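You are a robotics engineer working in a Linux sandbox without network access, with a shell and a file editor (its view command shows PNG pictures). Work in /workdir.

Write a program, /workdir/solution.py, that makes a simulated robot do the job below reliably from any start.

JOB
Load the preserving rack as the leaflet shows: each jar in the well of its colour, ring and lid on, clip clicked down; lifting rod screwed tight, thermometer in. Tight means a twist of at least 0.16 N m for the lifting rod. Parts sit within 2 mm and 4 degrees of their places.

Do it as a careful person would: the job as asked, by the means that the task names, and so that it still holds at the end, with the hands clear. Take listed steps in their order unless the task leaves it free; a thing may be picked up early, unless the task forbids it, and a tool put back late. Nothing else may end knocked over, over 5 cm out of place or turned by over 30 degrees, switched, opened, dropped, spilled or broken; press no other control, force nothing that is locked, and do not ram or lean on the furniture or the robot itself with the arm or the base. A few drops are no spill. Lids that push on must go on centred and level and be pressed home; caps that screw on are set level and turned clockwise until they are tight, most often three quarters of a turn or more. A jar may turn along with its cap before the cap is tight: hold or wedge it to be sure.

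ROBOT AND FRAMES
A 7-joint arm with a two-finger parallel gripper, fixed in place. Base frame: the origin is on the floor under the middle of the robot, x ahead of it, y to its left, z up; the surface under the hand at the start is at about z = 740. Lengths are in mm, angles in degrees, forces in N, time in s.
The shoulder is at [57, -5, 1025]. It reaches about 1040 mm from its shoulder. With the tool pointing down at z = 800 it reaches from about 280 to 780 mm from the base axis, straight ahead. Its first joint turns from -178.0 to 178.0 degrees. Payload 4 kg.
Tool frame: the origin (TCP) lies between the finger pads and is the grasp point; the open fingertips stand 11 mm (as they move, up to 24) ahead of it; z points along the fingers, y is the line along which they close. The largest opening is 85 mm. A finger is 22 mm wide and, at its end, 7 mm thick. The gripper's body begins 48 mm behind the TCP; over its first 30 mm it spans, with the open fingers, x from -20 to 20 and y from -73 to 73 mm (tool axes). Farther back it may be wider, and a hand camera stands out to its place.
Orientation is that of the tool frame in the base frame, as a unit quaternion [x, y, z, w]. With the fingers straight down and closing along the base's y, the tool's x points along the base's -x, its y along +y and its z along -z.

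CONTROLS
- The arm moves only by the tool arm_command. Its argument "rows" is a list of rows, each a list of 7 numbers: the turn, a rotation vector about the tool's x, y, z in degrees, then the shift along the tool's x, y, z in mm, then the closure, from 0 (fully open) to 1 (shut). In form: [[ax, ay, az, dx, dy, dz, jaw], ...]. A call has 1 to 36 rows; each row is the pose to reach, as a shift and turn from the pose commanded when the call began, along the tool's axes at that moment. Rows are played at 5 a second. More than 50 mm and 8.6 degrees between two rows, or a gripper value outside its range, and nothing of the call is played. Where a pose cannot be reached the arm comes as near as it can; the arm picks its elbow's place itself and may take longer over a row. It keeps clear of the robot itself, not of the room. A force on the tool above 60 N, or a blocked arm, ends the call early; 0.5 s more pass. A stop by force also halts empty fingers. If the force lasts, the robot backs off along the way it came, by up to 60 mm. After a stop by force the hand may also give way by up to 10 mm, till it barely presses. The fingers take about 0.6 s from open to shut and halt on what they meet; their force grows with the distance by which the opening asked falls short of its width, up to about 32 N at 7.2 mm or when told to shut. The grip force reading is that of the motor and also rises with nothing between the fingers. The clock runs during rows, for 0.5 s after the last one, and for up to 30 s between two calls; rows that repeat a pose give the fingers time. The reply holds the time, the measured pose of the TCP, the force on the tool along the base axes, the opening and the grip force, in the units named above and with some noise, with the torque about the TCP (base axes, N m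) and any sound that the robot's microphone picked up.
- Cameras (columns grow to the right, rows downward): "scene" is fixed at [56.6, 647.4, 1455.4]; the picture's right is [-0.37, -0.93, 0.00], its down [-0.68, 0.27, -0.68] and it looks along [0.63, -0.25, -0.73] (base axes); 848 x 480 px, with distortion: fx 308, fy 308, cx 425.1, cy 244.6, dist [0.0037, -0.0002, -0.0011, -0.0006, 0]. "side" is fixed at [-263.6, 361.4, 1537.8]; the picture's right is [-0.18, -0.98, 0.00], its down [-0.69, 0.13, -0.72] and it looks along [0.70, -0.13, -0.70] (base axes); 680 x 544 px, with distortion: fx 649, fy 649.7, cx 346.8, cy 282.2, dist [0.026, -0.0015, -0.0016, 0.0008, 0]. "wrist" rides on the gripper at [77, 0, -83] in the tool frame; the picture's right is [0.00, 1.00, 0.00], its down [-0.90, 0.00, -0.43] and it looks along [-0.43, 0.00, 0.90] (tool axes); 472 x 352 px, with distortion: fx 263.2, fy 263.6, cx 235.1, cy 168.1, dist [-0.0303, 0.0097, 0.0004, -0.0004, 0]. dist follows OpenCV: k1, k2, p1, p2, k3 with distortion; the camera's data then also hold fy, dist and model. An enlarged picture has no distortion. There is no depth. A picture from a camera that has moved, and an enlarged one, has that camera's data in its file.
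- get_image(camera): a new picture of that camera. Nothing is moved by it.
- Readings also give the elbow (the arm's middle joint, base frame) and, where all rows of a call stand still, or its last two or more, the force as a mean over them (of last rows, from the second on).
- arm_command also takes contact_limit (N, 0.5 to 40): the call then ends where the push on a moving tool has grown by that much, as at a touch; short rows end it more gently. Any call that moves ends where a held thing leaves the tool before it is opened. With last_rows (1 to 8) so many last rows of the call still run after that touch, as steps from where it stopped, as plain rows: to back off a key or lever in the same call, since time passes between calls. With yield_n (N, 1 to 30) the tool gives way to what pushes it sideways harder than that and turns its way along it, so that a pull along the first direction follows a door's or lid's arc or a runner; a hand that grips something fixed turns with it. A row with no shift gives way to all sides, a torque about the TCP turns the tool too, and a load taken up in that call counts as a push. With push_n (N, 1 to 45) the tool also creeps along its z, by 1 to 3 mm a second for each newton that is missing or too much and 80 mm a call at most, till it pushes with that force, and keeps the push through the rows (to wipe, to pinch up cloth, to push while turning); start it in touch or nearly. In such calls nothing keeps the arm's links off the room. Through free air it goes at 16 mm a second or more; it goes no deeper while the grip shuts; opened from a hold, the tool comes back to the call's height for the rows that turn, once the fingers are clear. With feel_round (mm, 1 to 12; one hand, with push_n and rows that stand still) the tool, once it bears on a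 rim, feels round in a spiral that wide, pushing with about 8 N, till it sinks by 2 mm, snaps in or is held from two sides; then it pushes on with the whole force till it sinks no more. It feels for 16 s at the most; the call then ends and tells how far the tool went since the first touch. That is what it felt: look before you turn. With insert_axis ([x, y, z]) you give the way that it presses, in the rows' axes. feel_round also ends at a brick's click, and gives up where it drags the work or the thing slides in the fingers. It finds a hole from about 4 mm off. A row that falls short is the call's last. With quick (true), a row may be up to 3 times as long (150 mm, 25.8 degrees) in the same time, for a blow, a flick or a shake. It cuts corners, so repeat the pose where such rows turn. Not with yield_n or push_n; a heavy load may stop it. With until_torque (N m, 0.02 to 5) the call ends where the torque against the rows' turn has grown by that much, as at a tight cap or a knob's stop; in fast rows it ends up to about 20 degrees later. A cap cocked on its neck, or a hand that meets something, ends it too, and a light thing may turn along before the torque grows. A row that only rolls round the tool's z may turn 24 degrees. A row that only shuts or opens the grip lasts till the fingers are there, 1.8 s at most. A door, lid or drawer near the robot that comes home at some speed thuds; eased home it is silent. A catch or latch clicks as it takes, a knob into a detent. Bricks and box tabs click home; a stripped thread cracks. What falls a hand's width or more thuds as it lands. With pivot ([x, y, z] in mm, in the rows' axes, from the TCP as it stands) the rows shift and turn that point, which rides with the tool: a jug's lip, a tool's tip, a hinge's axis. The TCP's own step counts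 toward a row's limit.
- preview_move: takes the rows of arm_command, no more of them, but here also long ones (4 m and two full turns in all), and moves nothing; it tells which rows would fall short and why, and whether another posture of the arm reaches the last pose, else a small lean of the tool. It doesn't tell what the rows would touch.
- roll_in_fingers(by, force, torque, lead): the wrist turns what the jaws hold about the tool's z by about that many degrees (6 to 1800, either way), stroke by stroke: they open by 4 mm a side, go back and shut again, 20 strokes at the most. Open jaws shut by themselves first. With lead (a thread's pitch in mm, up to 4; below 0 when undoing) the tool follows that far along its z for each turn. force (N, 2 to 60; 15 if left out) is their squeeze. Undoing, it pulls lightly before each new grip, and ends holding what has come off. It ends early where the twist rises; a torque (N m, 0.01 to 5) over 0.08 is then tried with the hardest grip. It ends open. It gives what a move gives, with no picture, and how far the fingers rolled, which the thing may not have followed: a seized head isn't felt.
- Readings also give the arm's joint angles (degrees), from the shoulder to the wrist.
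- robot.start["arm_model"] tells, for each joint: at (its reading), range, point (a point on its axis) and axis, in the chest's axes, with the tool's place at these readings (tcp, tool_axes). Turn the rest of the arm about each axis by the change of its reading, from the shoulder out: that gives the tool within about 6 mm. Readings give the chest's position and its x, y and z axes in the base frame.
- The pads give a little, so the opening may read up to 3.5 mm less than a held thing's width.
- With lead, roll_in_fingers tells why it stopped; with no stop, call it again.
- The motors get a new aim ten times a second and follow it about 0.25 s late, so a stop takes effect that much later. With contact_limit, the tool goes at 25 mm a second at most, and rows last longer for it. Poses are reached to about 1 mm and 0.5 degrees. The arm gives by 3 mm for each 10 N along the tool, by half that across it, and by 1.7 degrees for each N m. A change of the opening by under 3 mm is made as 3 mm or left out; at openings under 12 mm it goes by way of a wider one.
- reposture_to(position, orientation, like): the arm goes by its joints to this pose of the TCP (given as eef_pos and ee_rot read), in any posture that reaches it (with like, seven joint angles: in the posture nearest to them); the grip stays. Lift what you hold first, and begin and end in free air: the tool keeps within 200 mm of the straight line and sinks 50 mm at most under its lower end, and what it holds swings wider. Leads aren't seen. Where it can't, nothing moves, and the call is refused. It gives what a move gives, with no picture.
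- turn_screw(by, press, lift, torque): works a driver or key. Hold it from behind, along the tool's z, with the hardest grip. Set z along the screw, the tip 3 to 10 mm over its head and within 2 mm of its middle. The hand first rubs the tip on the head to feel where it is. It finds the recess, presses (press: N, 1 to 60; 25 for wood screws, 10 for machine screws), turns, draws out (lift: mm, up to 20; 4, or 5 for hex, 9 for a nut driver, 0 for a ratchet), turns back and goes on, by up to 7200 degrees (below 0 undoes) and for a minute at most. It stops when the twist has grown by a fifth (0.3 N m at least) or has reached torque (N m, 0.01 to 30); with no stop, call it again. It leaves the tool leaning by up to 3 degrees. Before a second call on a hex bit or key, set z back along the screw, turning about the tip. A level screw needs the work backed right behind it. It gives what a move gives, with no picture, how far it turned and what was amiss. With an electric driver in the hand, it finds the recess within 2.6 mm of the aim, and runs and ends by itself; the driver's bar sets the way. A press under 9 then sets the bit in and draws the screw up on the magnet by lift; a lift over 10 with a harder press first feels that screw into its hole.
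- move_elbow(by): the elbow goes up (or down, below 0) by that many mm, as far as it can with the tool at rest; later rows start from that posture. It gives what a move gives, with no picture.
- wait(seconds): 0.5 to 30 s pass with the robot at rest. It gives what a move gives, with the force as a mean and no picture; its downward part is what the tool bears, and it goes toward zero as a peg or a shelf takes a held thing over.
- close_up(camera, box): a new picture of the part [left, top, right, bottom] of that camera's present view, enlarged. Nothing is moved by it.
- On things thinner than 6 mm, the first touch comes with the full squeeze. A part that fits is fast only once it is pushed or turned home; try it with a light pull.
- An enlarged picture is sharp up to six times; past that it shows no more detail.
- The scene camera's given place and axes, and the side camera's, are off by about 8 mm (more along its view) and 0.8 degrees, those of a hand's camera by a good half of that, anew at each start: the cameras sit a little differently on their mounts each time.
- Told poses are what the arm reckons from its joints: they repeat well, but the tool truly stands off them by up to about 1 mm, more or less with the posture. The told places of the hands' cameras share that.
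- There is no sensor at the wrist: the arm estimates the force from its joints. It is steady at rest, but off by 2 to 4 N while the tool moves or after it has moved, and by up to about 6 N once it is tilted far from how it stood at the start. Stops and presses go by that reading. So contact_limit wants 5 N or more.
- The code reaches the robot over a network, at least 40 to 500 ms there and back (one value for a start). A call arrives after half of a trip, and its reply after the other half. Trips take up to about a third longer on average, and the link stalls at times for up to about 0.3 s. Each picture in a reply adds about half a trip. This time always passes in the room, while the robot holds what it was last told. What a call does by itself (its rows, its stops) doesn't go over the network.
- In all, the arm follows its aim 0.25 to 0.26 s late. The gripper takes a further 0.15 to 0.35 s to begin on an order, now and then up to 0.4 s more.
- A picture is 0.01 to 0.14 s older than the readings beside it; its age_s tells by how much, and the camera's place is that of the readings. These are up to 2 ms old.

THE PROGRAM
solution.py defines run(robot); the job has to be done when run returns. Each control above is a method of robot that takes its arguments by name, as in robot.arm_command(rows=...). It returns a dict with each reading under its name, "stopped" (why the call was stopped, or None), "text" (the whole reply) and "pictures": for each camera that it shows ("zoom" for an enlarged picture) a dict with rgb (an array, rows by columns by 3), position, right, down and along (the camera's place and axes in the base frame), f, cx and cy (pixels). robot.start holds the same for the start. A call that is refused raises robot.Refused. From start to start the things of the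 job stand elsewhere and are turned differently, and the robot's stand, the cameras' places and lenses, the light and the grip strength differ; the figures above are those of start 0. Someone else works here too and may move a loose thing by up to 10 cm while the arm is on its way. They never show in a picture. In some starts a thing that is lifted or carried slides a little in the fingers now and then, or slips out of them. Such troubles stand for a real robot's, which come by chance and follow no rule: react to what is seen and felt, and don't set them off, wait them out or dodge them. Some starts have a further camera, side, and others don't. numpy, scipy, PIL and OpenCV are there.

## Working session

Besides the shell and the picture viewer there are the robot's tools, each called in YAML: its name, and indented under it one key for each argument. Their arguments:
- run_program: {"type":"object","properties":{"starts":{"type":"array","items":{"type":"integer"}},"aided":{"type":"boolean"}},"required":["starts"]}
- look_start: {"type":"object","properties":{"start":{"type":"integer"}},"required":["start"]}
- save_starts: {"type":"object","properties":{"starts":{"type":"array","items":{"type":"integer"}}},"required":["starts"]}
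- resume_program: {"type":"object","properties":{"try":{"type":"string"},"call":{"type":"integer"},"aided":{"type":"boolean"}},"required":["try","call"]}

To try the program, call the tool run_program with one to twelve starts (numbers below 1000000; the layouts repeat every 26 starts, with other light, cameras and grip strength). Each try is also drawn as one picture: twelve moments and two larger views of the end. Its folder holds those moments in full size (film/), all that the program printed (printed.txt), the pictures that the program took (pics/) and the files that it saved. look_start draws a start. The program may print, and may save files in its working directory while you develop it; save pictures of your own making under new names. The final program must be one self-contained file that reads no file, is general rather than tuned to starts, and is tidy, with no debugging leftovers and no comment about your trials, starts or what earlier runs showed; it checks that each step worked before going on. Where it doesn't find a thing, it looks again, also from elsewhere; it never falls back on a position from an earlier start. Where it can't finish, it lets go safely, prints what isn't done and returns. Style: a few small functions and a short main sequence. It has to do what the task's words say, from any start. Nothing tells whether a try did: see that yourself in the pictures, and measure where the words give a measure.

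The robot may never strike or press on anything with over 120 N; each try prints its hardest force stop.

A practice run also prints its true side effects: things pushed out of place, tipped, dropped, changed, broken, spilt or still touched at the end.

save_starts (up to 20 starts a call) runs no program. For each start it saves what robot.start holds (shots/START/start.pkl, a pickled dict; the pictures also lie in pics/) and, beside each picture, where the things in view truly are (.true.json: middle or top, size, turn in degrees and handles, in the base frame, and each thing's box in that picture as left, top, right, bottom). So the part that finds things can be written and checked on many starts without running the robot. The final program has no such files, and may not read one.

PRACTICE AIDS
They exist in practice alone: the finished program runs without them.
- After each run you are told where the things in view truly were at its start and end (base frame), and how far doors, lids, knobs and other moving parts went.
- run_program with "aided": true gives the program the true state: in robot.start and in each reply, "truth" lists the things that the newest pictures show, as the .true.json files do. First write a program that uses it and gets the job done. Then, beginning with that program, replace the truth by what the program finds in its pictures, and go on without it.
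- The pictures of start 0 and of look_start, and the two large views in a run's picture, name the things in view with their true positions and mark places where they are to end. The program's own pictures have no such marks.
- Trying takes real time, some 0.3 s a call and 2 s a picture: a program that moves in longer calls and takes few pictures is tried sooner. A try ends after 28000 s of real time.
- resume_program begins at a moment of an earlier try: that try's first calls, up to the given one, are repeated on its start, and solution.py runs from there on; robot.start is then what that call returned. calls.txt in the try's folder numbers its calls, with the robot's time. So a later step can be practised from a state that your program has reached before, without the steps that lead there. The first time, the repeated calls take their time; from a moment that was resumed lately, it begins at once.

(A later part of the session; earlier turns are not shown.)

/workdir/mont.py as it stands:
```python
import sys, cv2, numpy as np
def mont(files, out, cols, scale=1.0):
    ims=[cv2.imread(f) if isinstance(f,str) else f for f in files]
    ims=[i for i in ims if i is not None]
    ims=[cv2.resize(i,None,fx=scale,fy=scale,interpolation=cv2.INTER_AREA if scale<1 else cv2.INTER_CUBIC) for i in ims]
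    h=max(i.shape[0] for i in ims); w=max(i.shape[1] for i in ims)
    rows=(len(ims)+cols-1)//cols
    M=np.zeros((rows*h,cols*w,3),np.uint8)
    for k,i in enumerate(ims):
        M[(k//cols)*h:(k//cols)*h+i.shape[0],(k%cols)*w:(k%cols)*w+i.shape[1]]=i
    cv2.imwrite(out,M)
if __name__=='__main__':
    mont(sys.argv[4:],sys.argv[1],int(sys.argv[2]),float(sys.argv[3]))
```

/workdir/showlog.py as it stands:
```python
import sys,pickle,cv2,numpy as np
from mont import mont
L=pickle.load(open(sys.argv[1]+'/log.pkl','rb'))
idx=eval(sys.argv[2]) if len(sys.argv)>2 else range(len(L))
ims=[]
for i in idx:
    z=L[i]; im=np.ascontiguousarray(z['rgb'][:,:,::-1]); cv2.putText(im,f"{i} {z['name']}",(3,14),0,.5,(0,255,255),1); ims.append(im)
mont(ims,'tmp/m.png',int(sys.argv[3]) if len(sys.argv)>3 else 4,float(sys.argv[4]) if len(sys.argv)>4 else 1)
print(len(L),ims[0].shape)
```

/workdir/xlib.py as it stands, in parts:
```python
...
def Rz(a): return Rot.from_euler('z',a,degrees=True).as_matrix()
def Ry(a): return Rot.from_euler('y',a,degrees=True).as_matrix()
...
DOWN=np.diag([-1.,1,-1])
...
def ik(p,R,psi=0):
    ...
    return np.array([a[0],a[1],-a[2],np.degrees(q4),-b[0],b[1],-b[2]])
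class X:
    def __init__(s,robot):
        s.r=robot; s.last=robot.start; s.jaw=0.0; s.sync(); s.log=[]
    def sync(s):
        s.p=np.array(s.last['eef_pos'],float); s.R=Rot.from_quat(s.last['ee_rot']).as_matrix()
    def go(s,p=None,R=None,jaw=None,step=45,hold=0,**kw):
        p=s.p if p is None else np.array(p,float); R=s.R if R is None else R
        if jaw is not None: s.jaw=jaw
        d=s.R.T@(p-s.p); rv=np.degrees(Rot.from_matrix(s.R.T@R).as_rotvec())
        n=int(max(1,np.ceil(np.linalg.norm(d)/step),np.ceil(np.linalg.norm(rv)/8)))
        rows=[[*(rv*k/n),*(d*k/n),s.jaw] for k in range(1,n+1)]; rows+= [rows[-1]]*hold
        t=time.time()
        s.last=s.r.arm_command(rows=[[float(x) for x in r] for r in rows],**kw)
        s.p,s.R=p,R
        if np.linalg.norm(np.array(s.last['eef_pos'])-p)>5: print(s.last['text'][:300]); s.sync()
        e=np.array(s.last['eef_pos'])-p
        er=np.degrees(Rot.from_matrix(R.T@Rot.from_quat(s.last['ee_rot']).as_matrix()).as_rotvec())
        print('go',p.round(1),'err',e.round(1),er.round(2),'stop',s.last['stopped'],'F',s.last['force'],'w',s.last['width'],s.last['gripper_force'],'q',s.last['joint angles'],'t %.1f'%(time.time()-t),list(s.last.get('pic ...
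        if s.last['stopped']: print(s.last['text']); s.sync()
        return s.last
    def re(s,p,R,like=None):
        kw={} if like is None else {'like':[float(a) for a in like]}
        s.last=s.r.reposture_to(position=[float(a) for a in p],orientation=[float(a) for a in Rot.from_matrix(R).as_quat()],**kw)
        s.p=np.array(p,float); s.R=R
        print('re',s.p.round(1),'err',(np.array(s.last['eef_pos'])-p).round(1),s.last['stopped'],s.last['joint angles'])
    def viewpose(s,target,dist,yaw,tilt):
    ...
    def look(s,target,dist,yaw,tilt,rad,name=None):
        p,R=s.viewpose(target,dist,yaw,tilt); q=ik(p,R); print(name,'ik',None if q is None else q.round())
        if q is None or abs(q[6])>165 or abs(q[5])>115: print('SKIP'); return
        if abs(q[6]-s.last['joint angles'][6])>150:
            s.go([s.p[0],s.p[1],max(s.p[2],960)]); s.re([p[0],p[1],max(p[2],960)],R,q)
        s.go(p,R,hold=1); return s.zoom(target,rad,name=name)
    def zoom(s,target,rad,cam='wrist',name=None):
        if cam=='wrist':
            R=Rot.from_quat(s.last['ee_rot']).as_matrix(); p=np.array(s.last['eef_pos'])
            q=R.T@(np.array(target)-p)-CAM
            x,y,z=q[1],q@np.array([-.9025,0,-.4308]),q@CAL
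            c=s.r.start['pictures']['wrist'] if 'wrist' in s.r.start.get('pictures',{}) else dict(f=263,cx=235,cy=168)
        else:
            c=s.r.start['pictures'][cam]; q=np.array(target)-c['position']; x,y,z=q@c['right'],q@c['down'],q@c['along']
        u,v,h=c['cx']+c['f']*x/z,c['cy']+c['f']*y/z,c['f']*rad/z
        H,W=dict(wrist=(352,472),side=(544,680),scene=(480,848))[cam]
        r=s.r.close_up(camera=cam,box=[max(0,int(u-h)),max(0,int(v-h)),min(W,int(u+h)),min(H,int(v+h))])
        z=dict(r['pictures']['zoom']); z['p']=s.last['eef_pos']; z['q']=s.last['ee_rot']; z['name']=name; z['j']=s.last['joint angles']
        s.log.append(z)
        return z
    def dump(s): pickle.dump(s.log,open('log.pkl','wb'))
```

View /workdir/tmp/m.png

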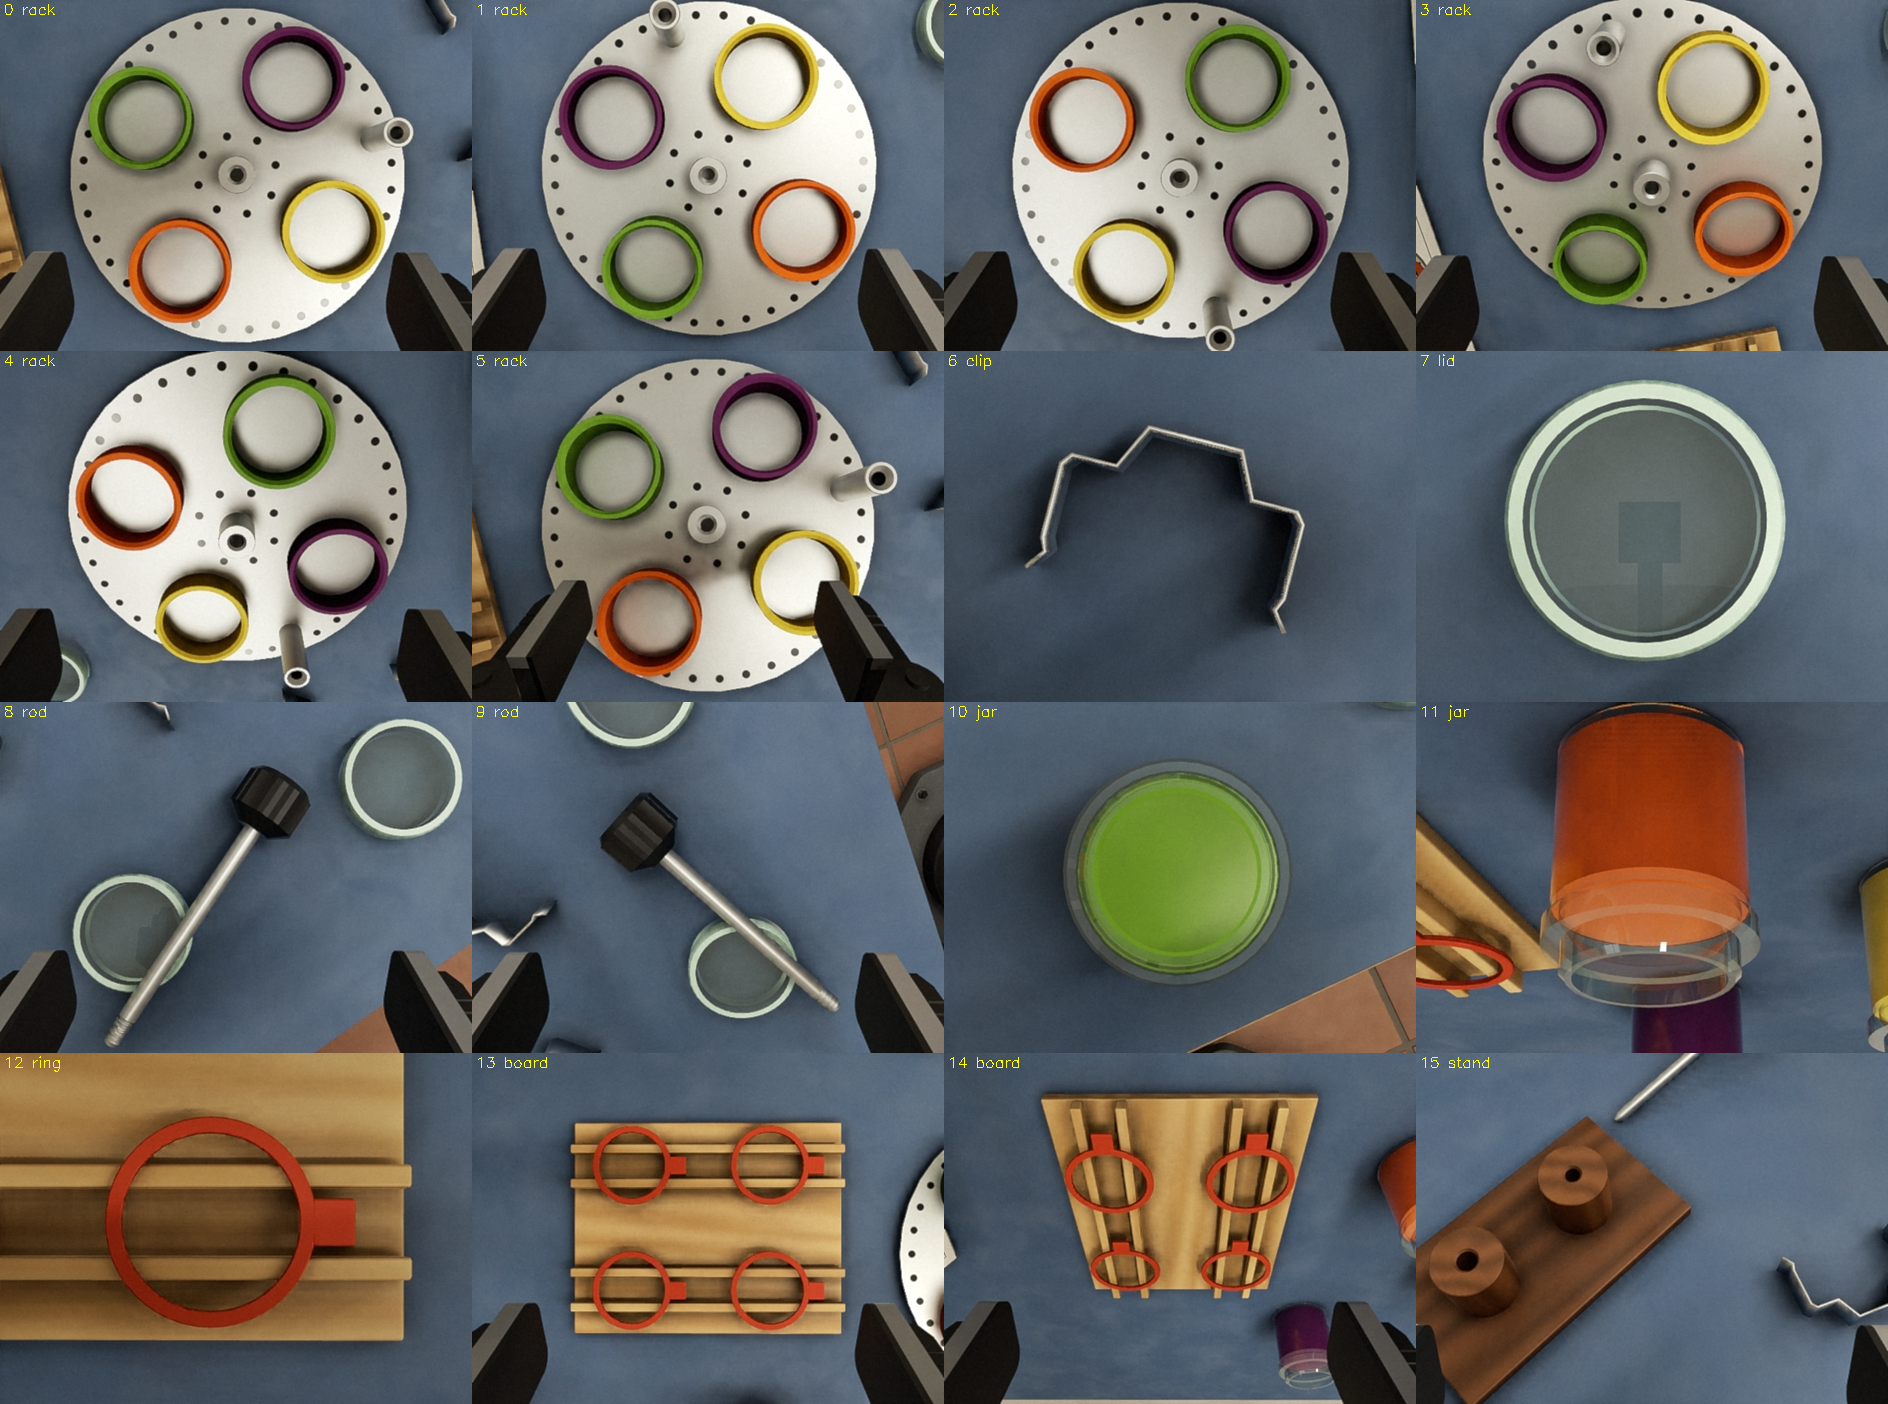

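```bash
cd /workdir; cat > cal0.py <<'E'
import pickle,cv2,numpy as np,sys
from scipy.spatial.transform import Rotation as Rot
from scipy.optimize import least_squares
np.set_printoptions(suppress=True,precision=2,linewidth=200)
L=pickle.load(open('runs/006_start0/log.pkl','rb'))
def axes(z): return np.array([z['right'],z['down'],z['along']]).T
for z in L[:16]:
    R=Rot.from_quat(z['q']).as_matrix(); print(z['name'],R.T@(z['position']-z['p']),(R.T@axes(z)).ravel().round(4)*100,z['f'],z['cx'],z['cy'])
def cam(z,c):
    A=axes(z); return z['position']+A@c[:3], A@Rot.from_rotvec(np.radians(c[3:6])).as_matrix()
def proj(z,c,P):
    o,A=cam(z,c); q=(P-o)@A; return q[...,:2]/q[...,2:]*z['f']+[z['cx'],z['cy']]
def back(z,c,uv,h):
    o,A=cam(z,c); d=np.c_[(uv-[z['cx'],z['cy']])/z['f'],np.ones(len(uv))]@A.T; return o+d*((h-o[2])/d[:,2:])
def dots(z):
    g=cv2.cvtColor(z['rgb'],cv2.COLOR_RGB2GRAY).astype(np.float32)
    bg=cv2.morphologyEx(cv2.GaussianBlur(g,(0,0),.7),cv2.MORPH_CLOSE,cv2.getStructuringElement(2,(15,15)))
    d=(bg-g)/bg
    n,lab,st,ce=cv2.connectedComponentsWithStats(((d>.15)&(bg>90)).astype(np.uint8)); out=[]
    for i in range(1,n):
        x,y,w,h,a=st[i]
        if 20<a<110 and .6<w/h<1.6 and a>.65*w*h:
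            m=cv2.dilate((lab==i).astype(np.uint8),np.ones((3,3)))>0; W=np.clip(d,0,None)*m; Y,X=np.nonzero(m); out.append([np.average(X,weights=W[m]),np.average(Y,weights=W[m])])
    return np.array(out)
D=[dots(z) for z in L[:6]]
c0=np.zeros(6)
def model(v):
    a=np.radians(v[2]+np.arange(36)*10); b=np.radians(v[6]+np.arange(8)*45)
    return np.r_[np.c_[v[0]+v[4]*np.cos(a),v[1]+v[4]*np.sin(a),np.full(36,v[3])],np.c_[v[0]+v[5]*np.cos(b),v[1]+v[5]*np.sin(b),np.full(8,v[3])]]
for z,d in zip(L,D):
    P=back(z,c0,d,743)[:,:2]; r=np.linalg.norm(P-[580,321],axis=1); o=P[(r>85)&(r<105)]
    s=least_squares(lambda v:np.linalg.norm(o-v[:2],axis=1)-v[2],[580,321,97],loss='soft_l1').x
    a=np.degrees(np.arctan2(*(P-s[:2]).T[::-1])); r=np.linalg.norm(P-s[:2],axis=1)
    print(s,(a[r>80]%10).round(1)[:10],r[r<40].round(1),(a[r<40]%45).round())
def res(v):
    out=[]
    for z,d in zip(L,D):
        uv=proj(z,v[7:],model(v)); e=d[:,None]-uv[None]; k=np.linalg.norm(e,axis=2).argmin(1); out.append(e[np.arange(len(d)),k])
    return np.concatenate(out).ravel()
v=np.r_[580,321,5,743,97,24,22.5,np.zeros(6)]
for fs in (3,1,.3):
    s=least_squares(res,v,loss='cauchy',f_scale=fs); v=s.x; print(v,np.median(abs(s.fun)))
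J=s.jac; print(np.sqrt(np.diag(np.linalg.inv(J.T@J)))*.3)
for z,d in zip(L,D):
    uv=proj(z,v[7:],model(v)); e=d[:,None]-uv[None]; k=np.linalg.norm(e,axis=2).argmin(1); e=e[np.arange(len(d)),k]; print(np.median(e,0),np.median(abs(e-np.median(e,0))))
np.save('tmp/cal0.npy',v[7:])
E
python3 cal0.py
```

```text
rack [ 76.8    0.57 -82.25] [  0.06 -90.29 -42.99 100.     0.04   0.06  -0.04 -42.99  90.29] 442.7 236.9 178.2
rack [ 76.71  -0.41 -82.36] [  0.04 -90.34 -42.89 100.01   0.04   0.     0.01 -42.88  90.33] 442.7 236.9 174.7
rack [ 76.29   0.53 -82.11] [  0.04 -90.19 -43.2  100.     0.06  -0.03   0.06 -43.2   90.18] 444.9 236.9 177.3
rack [ 77.24  -0.17 -82.45] [ -0.16 -90.37 -42.84 100.    -0.15  -0.08   0.01 -42.83  90.36] 475.5 237.7 176.6
rack [ 76.6    0.13 -81.95] [ -0.14 -90.14 -43.28 100.    -0.11  -0.12   0.06 -43.28  90.15] 475.3 236.9 178.3
rack [ 76.73   0.19 -82.26] [ -0.14 -90.31 -42.93 100.    -0.23   0.17  -0.26 -42.92  90.32] 313.9 235.8 176.8
clip [ 76.59   0.12 -82.09] [  0.04 -90.29 -42.99 100.    -0.04   0.2   -0.18 -42.98  90.29] 830.9 239.4 177.2
lid [ 76.67   0.36 -82.53] [  0.06 -90.35 -42.86  99.99  -0.03   0.19  -0.18 -42.86  90.35] 853.9 236.1 179.1
rod [ 76.71   0.02 -82.28] [  0.12 -90.29 -42.97  99.99   0.     0.26  -0.24 -42.97  90.3 ] 436.3 236.9 175.6
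rod [ 77.14  -0.09 -82.21] [  0.08 -90.36 -42.83 100.     0.1   -0.     0.04 -42.82  90.36] 434.4 236.9 178.1
jar [ 76.99   0.66 -81.77] [  0.03 -90.28 -42.99 100.    -0.05   0.16  -0.16 -42.99  90.29] 781.5 236.1 178.6
jar [ 77.28  -0.11 -82.46] [  0.05 -90.3  -42.97 100.     0.05   0.04  -0.01 -42.97  90.3 ] 941.9 236.2 175.8
ring [ 76.48   0.39 -82.2 ] [ -0.01 -90.22 -43.13 100.    -0.07   0.11  -0.12 -43.13  90.22] 703.5 234.8 174.3
board [ 76.99   0.81 -82.24] [ -0.13 -90.25 -43.07 100.    -0.17   0.07  -0.12 -43.08  90.25] 436.3 236.0 177.3
board [ 77.36  -0.81 -82.27] [  0.17 -90.3  -42.96  99.99   0.06   0.25  -0.19 -42.96  90.3 ] 436.3 236.0 175.6
stand [ 76.45   0.18 -82.16] [  0.01 -90.29 -42.96 100.    -0.04   0.14  -0.15 -42.96  90.29] 571.2 238.2 176.8
[581.75 321.27  98.3 ] [4.8 4.8 4.8 5.  4.7 4.7 4.6 4.8 4.8 4.8] [25.6 25.3 25.7 25.  25.6 24.9 25.3 25.1] [ 0.  1. 45.  0. 44. 44. 44. 44.]
[581.63 319.03  98.28] [4.8 4.8 4.8 4.7 4.7 4.8 4.7 4.5 4.5 4.5] [25.5 25.2 25.6 25.  25.6 24.9 25.3 25.1] [ 0.  0. 45.  0. 44. 44. 44. 44.]
[579.82 320.47  98.27] [4.8 4.8 4.7 4.8 4.6 4.6 4.6 4.9 4.8 4.8] [25.6 25.4 25.6 25.1 25.4 25.  25.2 25. ] [45.  0. 44.  0. 44. 45. 44. 44.]
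[581.26 320.25  98.04] [4.9 5.  5.  4.8 4.8 4.9 4.7 4.8 4.8 4.7] [25.4 25.5 25.  25.5 25.  25.1] [ 0. 45. 45. 44. 44. 44.]
[580.42 319.24  98.23] [4.9 4.9 4.8 4.7 4.6 5.  4.6 4.9 4.6 4.9] [25.6 25.4 25.1 25.5 25.  25.3 25.3 25.1] [45.  0.  0. 44. 45. 44. 44. 44.]
[581.33 321.94  98.79] [4.8 4.9 4.8 4.7 4.7 4.9 4.9 4.4 4.8 4.4] [25.9 25.5 26.  25.1 25.8 24.9 25.4 25.2] [ 0.  1. 44.  1. 44. 45. 43. 44.]
[580.77 319.87   4.01 746.92  96.98  24.97  44.01   4.21   2.49  -0.18   0.18  -0.68   0.55] 0.15879758317532122
[580.78 319.87   3.99 746.97  97.12  25.02  44.     4.21   2.41  -0.68   0.16  -0.67   0.57] 0.15199116183356765
[580.81 319.88   3.96 746.98  97.16  25.03  43.97   4.27   2.24  -0.83   0.13  -0.68   0.61] 0.11527059407595885
[0.02 0.02 0.22 0.12 0.15 0.06 0.24 0.15 0.16 0.46 0.03 0.03 0.22]
[-0.18 -0.04] 0.05435034081362744
[ 0.61 -0.01] 0.0415426251574047
[ 0.3  -0.02] 0.07265262996670252
[-0.05 -0.17] 0.09068264833818063
[-0.04  0.16] 0.05371985092605058
[-0.06  0.06] 0.06021153873462026
```

```bash
cd /workdir; cat > geo.py <<'E'
import pickle,cv2,numpy as np,sys,json
from scipy.spatial.transform import Rotation as Rot
from scipy.optimize import least_squares
np.set_printoptions(suppress=True,precision=2,linewidth=200)
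class V:
    def __init__(s,z,c=np.zeros(6)):
        A=np.array([z['right'],z['down'],z['along']]).T; s.o=np.array(z['position'])+A@c[:3]; s.A=A@Rot.from_rotvec(np.radians(c[3:6])).as_matrix(); s.f=z['f']; s.c=np.array([z['cx'],z['cy']]); s.rgb=z['rgb']
    def proj(s,P):
        q=(np.asarray(P,float)-s.o)@s.A; return q[...,:2]/q[...,2:]*s.f+s.c
    def ray(s,uv):
        uv=np.atleast_2d(uv); return np.c_[(uv-s.c)/s.f,np.ones(len(uv))]@s.A.T
    def back(s,uv,h):
        d=s.ray(uv); return s.o+d*((h-s.o[2])/d[:,2:])
    def ortho(s,c,ex,ey,half,res):
        t=np.arange(-half,half+1e-6,res); X,Y=np.meshgrid(t,-t); P=np.array(c)+X[...,None]*np.array(ex)+Y[...,None]*np.array(ey); uv=s.proj(P).astype(np.float32)
        im=cv2.remap(np.ascontiguousarray(s.rgb[:,:,::-1]),uv[...,0],uv[...,1],cv2.INTER_CUBIC)
        for k in range(-int(half//10)*10,int(half)+1,10):
            i=int(round((k+half)/res)); ov=im.copy(); cv2.line(ov,(i,0),(i,len(t)),(0,255,255),1); cv2.line(ov,(0,i),(len(t),i),(0,255,255),1); im=cv2.addWeighted(ov,.5 if k==0 else .2,im,.5 if k==0 else .8,0)
        return im
def circ(c,r,z,n=60):
    a=np.linspace(0,2*np.pi,n,endpoint=False); return np.c_[c[0]+r*np.cos(a),c[1]+r*np.sin(a),np.full(n,z)]
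def hv(a): return np.array([np.cos(np.radians(a)),np.sin(np.radians(a)),0])
E
cat > g1.py <<'E'
from geo import *
from mont import mont
from scipy.ndimage import map_coordinates
L=pickle.load(open('runs/006_start0/log.pkl','rb')); c=np.load('tmp/cal0.npy'); W=[V(z,c) for z in L]
def fitc(views,v,chan,sign,fixz=None,rng=(4,2,1.5)):
    v=np.array(v,float)
    for R in rng:
        obs=[]
        for w in views:
            g=cv2.GaussianBlur(chan(w.rgb.astype(np.float32)),(0,0),.7)
            uv=w.proj(circ(v,v[2],v[3])); n=w.proj(circ(v,v[2]+.1,v[3]))-uv; n/=np.linalg.norm(n,axis=1)[:,None]
            t=np.arange(-R,R+.01,.1); S=uv[:,None]+t[None,:,None]*n[:,None]
            f=lambda S:map_coordinates(g,[S[...,1],S[...,0]],order=1)
            d=f(S+.7*n[:,None])-f(S-.7*n[:,None]); d=d*sign if sign else abs(d); k=d.argmax(1)
            obs.append((S[np.arange(len(k)),k],n,np.minimum(d.max(1),10)/10))
        s=least_squares(lambda v:np.concatenate([((w.proj(circ(v,v[2],v[3]))-o)*n).sum(1)*wt for w,(o,n,wt) in zip(views,obs)]+[[0 if fixz is None else 100*(v[3]-fixz)]]),v,loss='cauchy',f_scale=.3); v=s.x
    return v,np.median(abs(s.fun))
gray=lambda a:a.mean(2)
sat=lambda a:a.max(2)-a.min(2)
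if __name__=='__main__':
  C=np.array([580.81,319.88])
  def tri(obs):
    A=np.zeros((3,3));b=np.zeros(3)
    for w,uv in obs:
        d=w.ray(np.array(uv,float))[0]; d/=np.linalg.norm(d); M=np.eye(3)-np.outer(d,d); A+=M; b+=M@w.o
    return np.linalg.solve(A,b)
  def rep(n,v): print(n,v[0],v[1].round(2),'r',np.linalg.norm(v[0][:2]-C).round(2),'a',np.degrees(np.arctan2(*(v[0][:2]-C)[::-1])).round(2))
  t=tri([(W[0],(397,132)),(W[2],(1219-944,337)),(W[4],(297,675-351)),(W[3],(1603-1416,47))]); print(t)
  rep('tube',fitc(W[:6],[*t[:2],4,t[2]],gray,1)); rep('tubeo',fitc(W[:6],[*t[:2],7.5,t[2]],gray,0))
  b=tri([(W[0],(236,175)),(W[4],(236,541-351)),(W[3],(1651-1416,187))]); print(b)
  rep('boss',fitc(W[:6],[*b[:2],4,b[2]],gray,1)); rep('bosso',fitc(W[:6],[*b[:2],10.5,b[2]],gray,0))
  for nm,u0,u4 in (('g',(141,117),(279,430-351)),('p',(294,78),(338,571-351)),('y',(334,232),(201,622-351)),('o',(180,271),(127,500-351))):
    t=tri([(W[0],u0),(W[4],u4)]); rep(nm,fitc(W[:6],[*t[:2],30,t[2]],sat,-1)); rep(nm,fitc(W[:6],[*t[:2],26.5,t[2]],lambda a:a.max(2),1))
  print('lid',fitc([W[7]],[491,163,26,752],gray,-1,752,(12,4,2)),fitc([W[7]],[491,163,23,752],gray,1,752,(12,4,2)))
  red=lambda a:(a[...,0]-a[...,1])/(a[...,0]+20)*100
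  print('ring',fitc([W[12]],[431,444,26.5,757],red,-1,757,(25,12,4,2)),fitc([W[12]],[431,444,22.5,757],red,1,757,(25,12,4,2)))
  print('ring3d',fitc([W[12],W[13],W[14]],[431,444,26.5,757],red,-1,None,(12,4,2)))
  ims=[W[6].ortho([675,171,756],hv(86),hv(176),40,.125)]
  d=W[11].o-[347,367,0]; d[2]=0; d/=np.linalg.norm(d)
  ims.append(W[11].ortho([347,367,770],np.cross([0,0,1],d),[0,0,1],40,.125))
  k=tri([(W[8],(271,802-702)),(W[9],(639-472,832-702))]); t=tri([(W[8],(112,1043-702)),(W[9],(838-472,1007-702))]); print('rod',k,t,np.linalg.norm(k-t))
  a=(k-t)/np.linalg.norm(k-t); s=np.cross([0,0,1],a); s/=np.linalg.norm(s)
  ims.append(W[8].ortho(t+a*70,a,s,80,.25))
  mont(ims,'tmp/m.png',3)
E
python3 g1.py
```

```text
[642.28 256.28 789.3 ]
tube [642.03 256.47   3.49 789.05] 0.29 r 88.14 a -46.0
tubeo [642.04 256.77   6.74 793.89] 0.42 r 87.93 a -45.87
[580.8  319.65 764.56]
boss [581.59 319.39   5.   765.04] 0.72 r 0.92 a -32.31
bosso [580.76 320.01  10.53 766.38] 0.29 r 0.14 a 110.81
g [582.05 386.45  30.5  762.65] 0.2 r 66.58 a 88.93
g [581.79 386.22  26.72 759.27] 0.61 r 66.35 a 89.16
p [647.33 318.57  30.3  762.58] 0.3 r 66.54 a -1.13
p [646.87 318.27  26.8  760.27] 0.5 r 66.08 a -1.39
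y [579.67 253.41  30.43 763.07] 0.3 r 66.48 a -90.99
y [579.85 253.45  26.71 758.94] 0.45 r 66.44 a -90.83
o [514.32 321.14  30.5  762.94] 0.28 r 66.5 a 178.91
o [514.3  321.04  25.94 761.22] 0.35 r 66.52 a 179.0
lid (array([491.35, 161.5 ,  26.65, 752.  ]), np.float64(0.3933335002576582)) (array([491.21, 161.92,  23.45, 752.  ]), np.float64(0.09736473536885427))
ring (array([424.14, 442.99,  27.03, 757.  ]), np.float64(0.18424672386404878)) (array([424.23, 442.88,  22.6 , 757.  ]), np.float64(0.1890602570095998))
ring3d (array([424.1 , 443.02,  27.17, 756.16]), np.float64(0.3008321987282292))
rod [669.21   7.6  756.96] [553.22  58.94 759.41] 126.87195902876292
```

View /workdir/tmp/m.png

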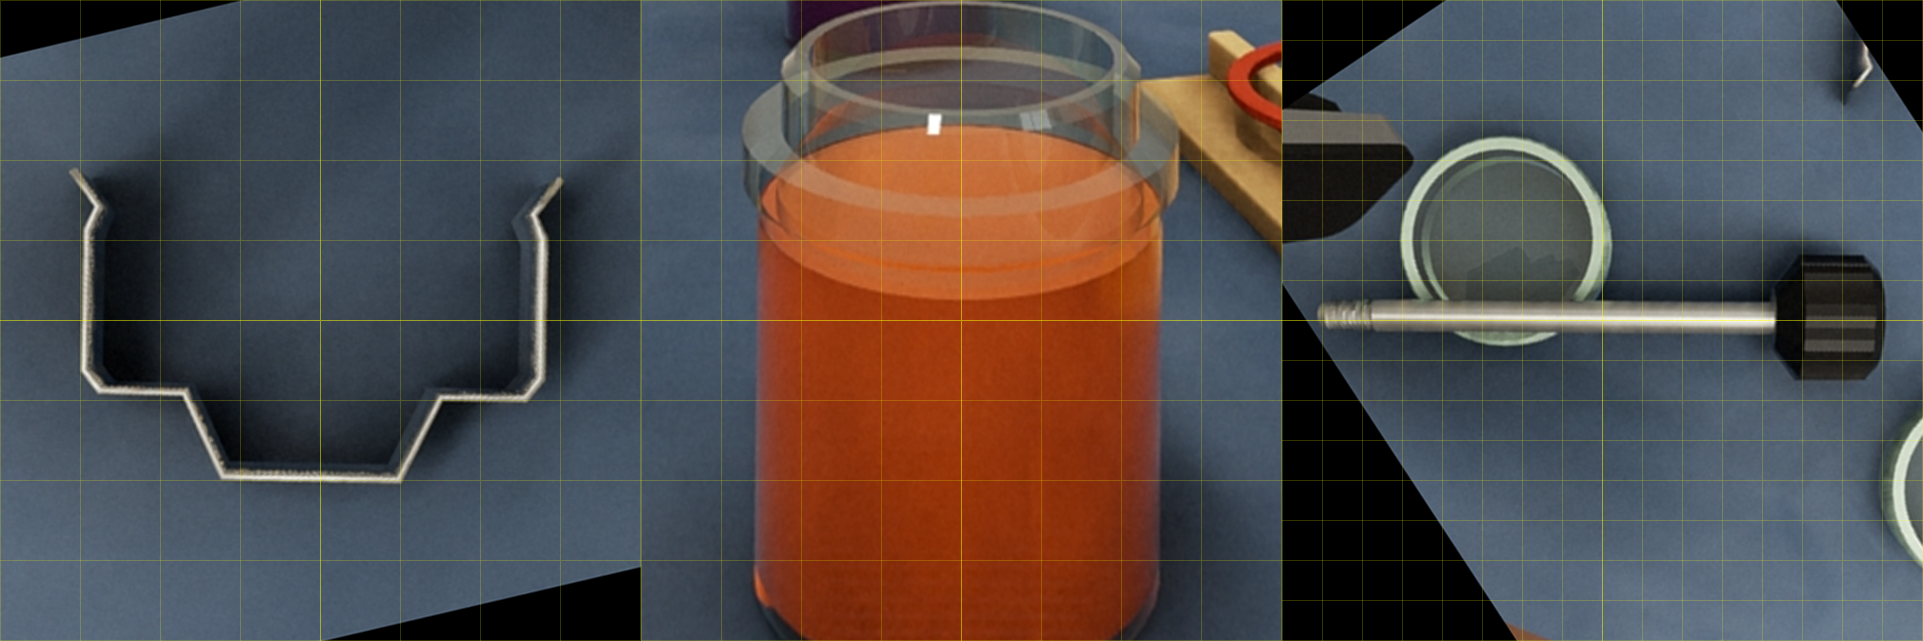

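```bash
cd /workdir; python3 - <<'E'
s=open('xlib.py').read()
s=s.replace("z['p']=s.last['eef_pos']; z['q']=s.last['ee_rot']","z['p']=r.get('eef_pos',s.last['eef_pos']); z['q']=r.get('ee_rot',s.last['ee_rot']); z['keys']=list(r); z['w']=s.last['width']")
s=s.replace("""        print('go',p.round(1),'err',e.round(1),er.round(2),'stop',s.last['stopped'],'F',s.last['force'],'w',s.last['width'],s.last['gripper_force'],'q',s.last['joint angles'],'t %.1f'%(time.time()-t),list(s.last.get('pictures',{})))
        if s.last['stopped']: print(s.last['text']); s.sync()""","""        s.out('go',p.round(1),'err',e.round(1),er.round(1),'F',s.last['force'],'w',s.last['width'],s.last['gripper_force'],s.last['stopped'] or '',extra(s.last))
        if s.last['stopped']: s.sync()""")
s=s.replace("print(s.last['text'][:300]); s.sync()","s.sync()")
s=s.replace("class X:","""def extra(r):
    return ' | '.join(l for l in r['text'].split('\\n') if not l.startswith(('time_s','eef_pos','ee_rot','force:','moment','width','gripper_force','joint','elbow','chest','truth')))
def jw(w): return float(np.clip(1-w/85.,0,1))
def hv(a): return np.array([np.cos(np.radians(a)),np.sin(np.radians(a)),0])
def dn(a):
    "tool down with its camera toward heading a"
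    return Rz(a+180)@DOWN
class X:
    def out(s,*a): print(*a,file=open('log.txt','a'))
    def truth(s,name,near=None):
        s.r.get_image(camera='scene') if 0 else None
        r=s.r.get_image(camera='wrist')
        for t in r.get('truth',[]):
            if name in t['name'] and (near is None or np.linalg.norm(np.array(t['centre'][:2])-near[:2])<40): s.out('   TRUTH',t['name'],t['centre'],t['size'],t['yaw'],t['tilt'],t['foot_top_z'])
    def pic(s,cam='wrist',name=None):
        r=s.r.get_image(camera=cam); z=dict(r['pictures'][cam]); z.update(name=name,p=s.last['eef_pos'],q=s.last['ee_rot'],w=s.last['width']); s.log.append(z); return z""")
s=s.replace("print('re'","s.out('re'").replace("print(name,'ik'","s.out(name,'ik'").replace("print('SKIP')","s.out('SKIP')")
open('xlib.py','w').write(s)
E
cat xlib.py > solution.py; cat >> solution.py <<'E'
def run(robot):
    x=X(robot)
    try: main(x,robot)
    finally: x.dump()
def main(x,robot):
    x.re([600,300,960],Rz(40)@Ry(-20)@DOWN); x.pic(name='leaf')
    for b in ([130,100,250,200],[110,160,230,260],[230,160,350,260]):
        z=robot.close_up(camera='wrist',box=b)['pictures']['zoom']; z['name']='leaf'; x.log.append(z)
    R=dn(30); p=[440,270,960]; x.re(p,R,ik(p,R))
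    R=dn(120); x.go([440,280,800],R)
    for w in (85,70,55,40,20,0):
        x.go([440,280,780],jaw=jw(w),hold=4); x.pic(name='fing%d'%w)
        x.go([440,280,740],contact_limit=6); x.last=robot.wait(seconds=1); x.out('touch',x.last['eef_pos'],x.last['force'],x.last['width']); x.sync(); x.go([440,280,780])
    x.go([440,280,900],jaw=0)
    R=dn(90); x.go([347,367,900],R); x.go([347,367,797]); x.go(jaw=jw(46),hold=4); x.go([347,367,880]); x.pic(name='jar held')
    W=np.array([580-66.5,321,0])
    x.go(W+[0,0,880]); x.go(W+[0,0,825]); x.go(W+[0,0,795],contact_limit=8); x.last=robot.wait(seconds=1); x.out(x.last['eef_pos'],x.last['force']); x.sync()
    x.go(jaw=jw(68),hold=4); x.go(W+[0,0,900]); x.truth('orange')
    c=np.array([427,440,0])-5*hv(45)
    x.go(c+[0,0,900],dn(45),jaw=jw(66)); x.go(c+[0,0,772],hold=1); x.pic(name='ring')
    for w in (58,54,50,47):
        x.go(jaw=jw(w),hold=4); x.zoom(c+[0,0,756],45,name='ring%d'%w)
    x.go(c+[0,0,860]); x.zoom(c+[0,0,844],45,name='ringup'); x.zoom(c+[0,0,844],45,'side',name='ringup'); x.truth('ring',c)
E
```

```text
(no output)
```

run_program:
  starts: [0]
  aided: true

```text
start 0: the program ran to its end; ended at 86 s after 65 calls; force stops 0; side effects: none; picture: runs/007_start0/film.png
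truly, at the start (base frame, mm): preserving rack middle [580.0, 321.0, 766.0], turned -135.0 degrees; green baby food jar middle [394.0, 202.0, 772.0], turned -27.0 degrees; rubber sealing ring middle [360.0, 507.0, 756.0], turned 45.0 degrees; glass jar lid middle [801.0, -76.0, 746.0], turned -119.0 degrees; orange baby food jar middle [347.0, 367.0, 772.0], turned -107.0 degrees; rubber sealing ring middle [427.0, 440.0, 756.0], turned 45.0 degrees; glass jar lid middle [491.0, 163.0, 746.0], turned 41.0 degrees; yellow baby food jar middle [224.0, 386.0, 772.0], turned -76.0 degrees; rubber sealing ring middle [421.0, 568.0, 756.0], turned 45.0 degrees; glass jar lid middle [600.0, 61.0, 746.0], turned 22.0 degrees; purple baby food jar middle [235.0, 531.0, 772.0], turned 174.0 degrees; rubber sealing ring middle [488.0, 501.0, 756.0], turned 45.0 degrees; glass jar lid middle [691.0, -48.0, 746.0], turned -134.0 degrees; preserving thermometer middle [995.0, 109.0, 752.0], turned 42.0 degrees; spring clip middle [864.0, 33.0, 748.0], turned -69.0 degrees; spring clip middle [675.0, 171.0, 748.0], turned 86.0 degrees
truly, at the end (base frame, mm): preserving rack middle [580.0, 321.0, 766.0], turned -135.0 degrees; green baby food jar middle [394.0, 202.0, 772.0], turned -27.0 degrees; rubber sealing ring middle [360.0, 507.0, 756.0], turned 45.0 degrees; glass jar lid middle [801.0, -76.0, 746.0], turned -119.0 degrees; orange baby food jar middle [514.0, 320.0, 779.0], turned -107.0 degrees; rubber sealing ring middle [427.0, 441.0, 756.0], turned 47.0 degrees; glass jar lid middle [491.0, 163.0, 746.0], turned 41.0 degrees; yellow baby food jar middle [224.0, 386.0, 772.0], turned -76.0 degrees; rubber sealing ring middle [421.0, 568.0, 756.0], turned 45.0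 degrees; glass jar lid middle [600.0, 61.0, 746.0], turned 22.0 degrees; purple baby food jar middle [235.0, 531.0, 772.0], turned 174.0 degrees; rubber sealing ring middle [488.0, 501.0, 756.0], turned 45.0 degrees; glass jar lid middle [691.0, -48.0, 746.0], turned -134.0 degrees; preserving thermometer middle [995.0, 109.0, 752.0], turned 42.0 degrees; spring clip middle [864.0, 33.0, 748.0], turned -69.0 degrees; spring clip middle [675.0, 171.0, 748.0], turned 86.0 degrees
```

```bash
cd /workdir; cut -c1-220 runs/007_start0/log.txt; python3 showlog.py runs/007_start0 "[0,1,2,3,4,9,10,11,12,14,15,16]"
```

```text
re [600. 300. 960.] err [0. 0. 0.] None [-8.4, 63.7, -90.8, 79.8, 75.2, 78.5, 146.8]
re [440. 270. 960.] err [0.2 0.1 0.4] None [34.1, 25.8, -1.5, 89.5, 0.6, 64.9, -5.5]
go [440. 280. 800.] err [-0.2  0.2 -0.2] [-0.1  0.1  0. ] F [-1.8, -0.1, 1.2] w 85.2 0.0  
go [440. 280. 780.] err [-0.2 -0.2  0.4] [-0.2  0.1  0.2] F [-0.3, 0.2, -1.2] w 85.2 0.0  mean force: [-0.35, 0.29, -1.09]
go [440. 280. 740.] err [-0.2  0.1 28.2] [-0.2  0.1  0.2] F [-0.7, -1.4, -0.7] w 85.2 0.0 stopped in row 1: the force on the tool changed by as much as was asked; the commanded pose now lies on the row's line, as far alo
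touch [439.9, 280.1, 768.2] [-0.9, -1.3, -0.7] 84.8
go [440. 280. 780.] err [ 0.3  0.1 -0.2] [0. 0. 0.] F [-0.8, 1.2, -1.4] w 85.2 0.1  
go [440. 280. 780.] err [ 0.3  0.3 -0.3] [ 0.3 -0.3  0.1] F [-1.4, 0.7, -0.3] w 70.4 0.0  mean force: [-1.23, 0.82, -0.35]
go [440. 280. 740.] err [-0.4  0.2 22.8] [ 0.3 -0.3  0.1] F [-3.7, 2.1, 1.1] w 70.0 0.0 stopped in row 1: the force on the tool changed by as much as was asked; the commanded pose now lies on the row's line, as far along
touch [440.1, 280.0, 763.1] [-4.2, 2.4, 2.0] 70.0
go [440. 280. 780.] err [ 0.3 -0.2 -0.6] [0. 0. 0.] F [0.0, 1.0, -0.8] w 70.4 0.1  
go [440. 280. 780.] err [ 0.1  0.1 -0.6] [0. 0. 0.] F [0.0, 1.3, -1.0] w 55.2 0.0  mean force: [0.18, 1.08, -0.96]
go [440. 280. 740.] err [-0.2  0.3 20.1] [-0.   0.2 -0. ] F [-0.9, -0.6, 1.2] w 55.2 0.1 stopped in row 1: the force on the tool changed by as much as was asked; the commanded pose now lies on the row's line, as far alon
touch [440.0, 280.3, 760.1] [-0.4, -0.2, 0.8] 55.2
go [440. 280. 780.] err [-0.2 -0.8  0.4] [0. 0. 0.] F [-0.9, 0.4, 0.7] w 55.2 0.1  
go [440. 280. 780.] err [ 0.  -0.8  0.1] [-0.  -0.  -0.4] F [-0.2, 1.5, 1.4] w 40.4 0.1  mean force: [-0.13, 1.39, 1.45]
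go [440. 280. 740.] err [-0.6 -0.2 22.5] [-0.   0.2 -0.5] F [-0.3, 0.9, -0.6] w 40.0 0.2 stopped in row 1: the force on the tool changed by as much as was asked; the commanded pose now lies on the row's line, as far alon
touch [439.6, 279.9, 762.5] [-1.2, 0.5, -0.1] 40.0
go [440. 280. 780.] err [ 0.  -0.9  0.3] [0.  0.  0.1] F [0.2, 0.9, -1.3] w 40.4 0.0  
go [440. 280. 780.] err [ 0.  -0.8  0.1] [0.  0.  0.1] F [0.4, 0.8, -1.2] w 20.4 0.0  mean force: [0.33, 0.86, -1.36]
go [440. 280. 740.] err [ 0.8 -0.8 24.2] [0.  0.  0.1] F [-1.0, -0.8, 0.7] w 20.0 0.0 stopped in row 1: the force on the tool changed by as much as was asked; the commanded pose now lies on the row's line, as far along a
touch [440.8, 279.3, 764.2] [-0.8, -1.0, -0.1] 20.0
go [440. 280. 780.] err [-0.7  0.4  0.4] [-0.1  0.1 -0.1] F [-0.9, 0.9, -0.3] w 20.4 0.1  
go [440. 280. 780.] err [-0.6  0.4  0.1] [0. 0. 0.] F [-0.7, 1.1, -0.8] w 0.0 23.7  mean force: [-0.77, 0.98, -0.61]
go [440. 280. 740.] err [-0.1  0.  23.9] [-0.   0.2 -0. ] F [-1.2, 0.5, 0.9] w 0.0 23.8 stopped in row 1: the force on the tool changed by as much as was asked; the commanded pose now lies on the row's line, as far along
touch [439.9, 280.0, 763.9] [-1.1, 0.9, 0.3] 0.0
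go [440. 280. 780.] err [-0.2  0.5  0.3] [-0.2  0.1 -0.1] F [-0.6, 0.5, -1.0] w 0.0 23.9  
go [440. 280. 900.] err [-0.3  0.1  0.4] [ 0.1  0.2 -0.1] F [0.0, 1.5, -0.6] w 85.2 0.0  
go [347. 367. 900.] err [ 0.  -0.2  0.4] [-0.3  0.3  0.2] F [-0.9, -1.0, -1.2] w 84.8 0.1  
go [347. 367. 797.] err [ 0.1  0.2 -0.5] [ 0.   0.2 -0. ] F [-0.3, -0.3, 0.6] w 85.2 0.1  
go [347. 367. 797.] err [-0.2  0.3  0.2] [-0.1  0.2 -0. ] F [-0.8, -0.7, -0.4] w 53.2 27.9  mean force: [-0.7, -0.52, -0.41]
go [347. 367. 880.] err [-0.7 -0.4  0.2] [ 0.   0.2 -0. ] F [-1.4, 0.3, -1.2] w 53.2 27.1  
go [513.5 321.  880. ] err [-1.2  0.   0.1] [ 0.   0.2 -0. ] F [0.2, -0.2, -1.3] w 53.2 28.7  
go [513.5 321.  825. ] err [0.  0.4 0.7] [-0.1  0.2 -0. ] F [-0.1, 1.8, -0.3] w 53.2 28.1  
go [513.5 321.  795. ] err [1.  0.6 9.1] [-0.1  0.2 -0. ] F [1.1, 0.6, 0.2] w 53.2 27.9 stopped in row 1: the force on the tool changed by as much as was asked; the commanded pose now lies on the row's line, as far along
[514.0, 320.6, 804.2] [-0.2, 0.8, -0.4]
go [514.  320.6 804.2] err [0. 0. 0.] [0. 0. 0.] F [0.1, 0.9, -0.4] w 68.4 0.1  mean force: [-0.02, 0.93, -0.35]
go [513.5 321.  900. ] err [-0.7  0.1 -0.2] [0. 0. 0.] F [-3.0, -0.1, -0.4] w 68.4 0.0  
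   TRUTH orange baby food jar [514.0, 320.0, 779.0] [54.0, 54.0, 64.0] -107.0 0 [747.0, 811.0]
go [423.5 436.5 900. ] err [ 0.1  0.3 -0.1] [-0.1 -0.   0.1] F [0.5, 0.6, -0.8] w 65.2 0.1  
go [423.5 436.5 772. ] err [-0.1  0.8  0.7] [ 0.  -0.1 -0. ] F [1.0, 1.3, 0.3] w 65.6 0.1  
go [423.5 436.5 772. ] err [-0.5  1.2  2.2] [ 0.  0. -0.] F [-0.5, 1.1, 0.7] w 58.4 0.4 stopped in row 5: the held thing left the tool; the commanded pose is now the measured one mean force: [-0.72, 1.22, 3.6] | stopped 
go [423.  437.7 774.2] err [0.2 0.3 1.2] [-0.   0.1 -0.1] F [-0.9, 2.6, 1.8] w 52.4 0.0  mean force: [-0.78, 2.31, 1.36]
go [423.  437.7 774.2] err [0.2 0.5 1.6] [ 0.   0.  -0.1] F [-1.8, 0.2, 2.5] w 49.6 0.3  mean force: [-1.65, 0.78, 2.84]
go [423.  437.7 774.2] err [0.3 0.3 2.1] [-0.   0.1  0. ] F [-1.3, 1.7, 3.5] w 47.6 0.0  mean force: [-1.39, 1.25, 3.67]
go [423.5 436.5 860. ] err [-0.3 -0.3 -0.4] [-0.   0.1 -0.1] F [0.6, 1.3, 0.0] w 47.6 0.2  
   TRUTH rubber sealing ring [427.0, 441.0, 756.0] [53.0, 63.0, 2.0] 47.0 0 [755.0, 757.0]
18 (352, 472, 3)
```

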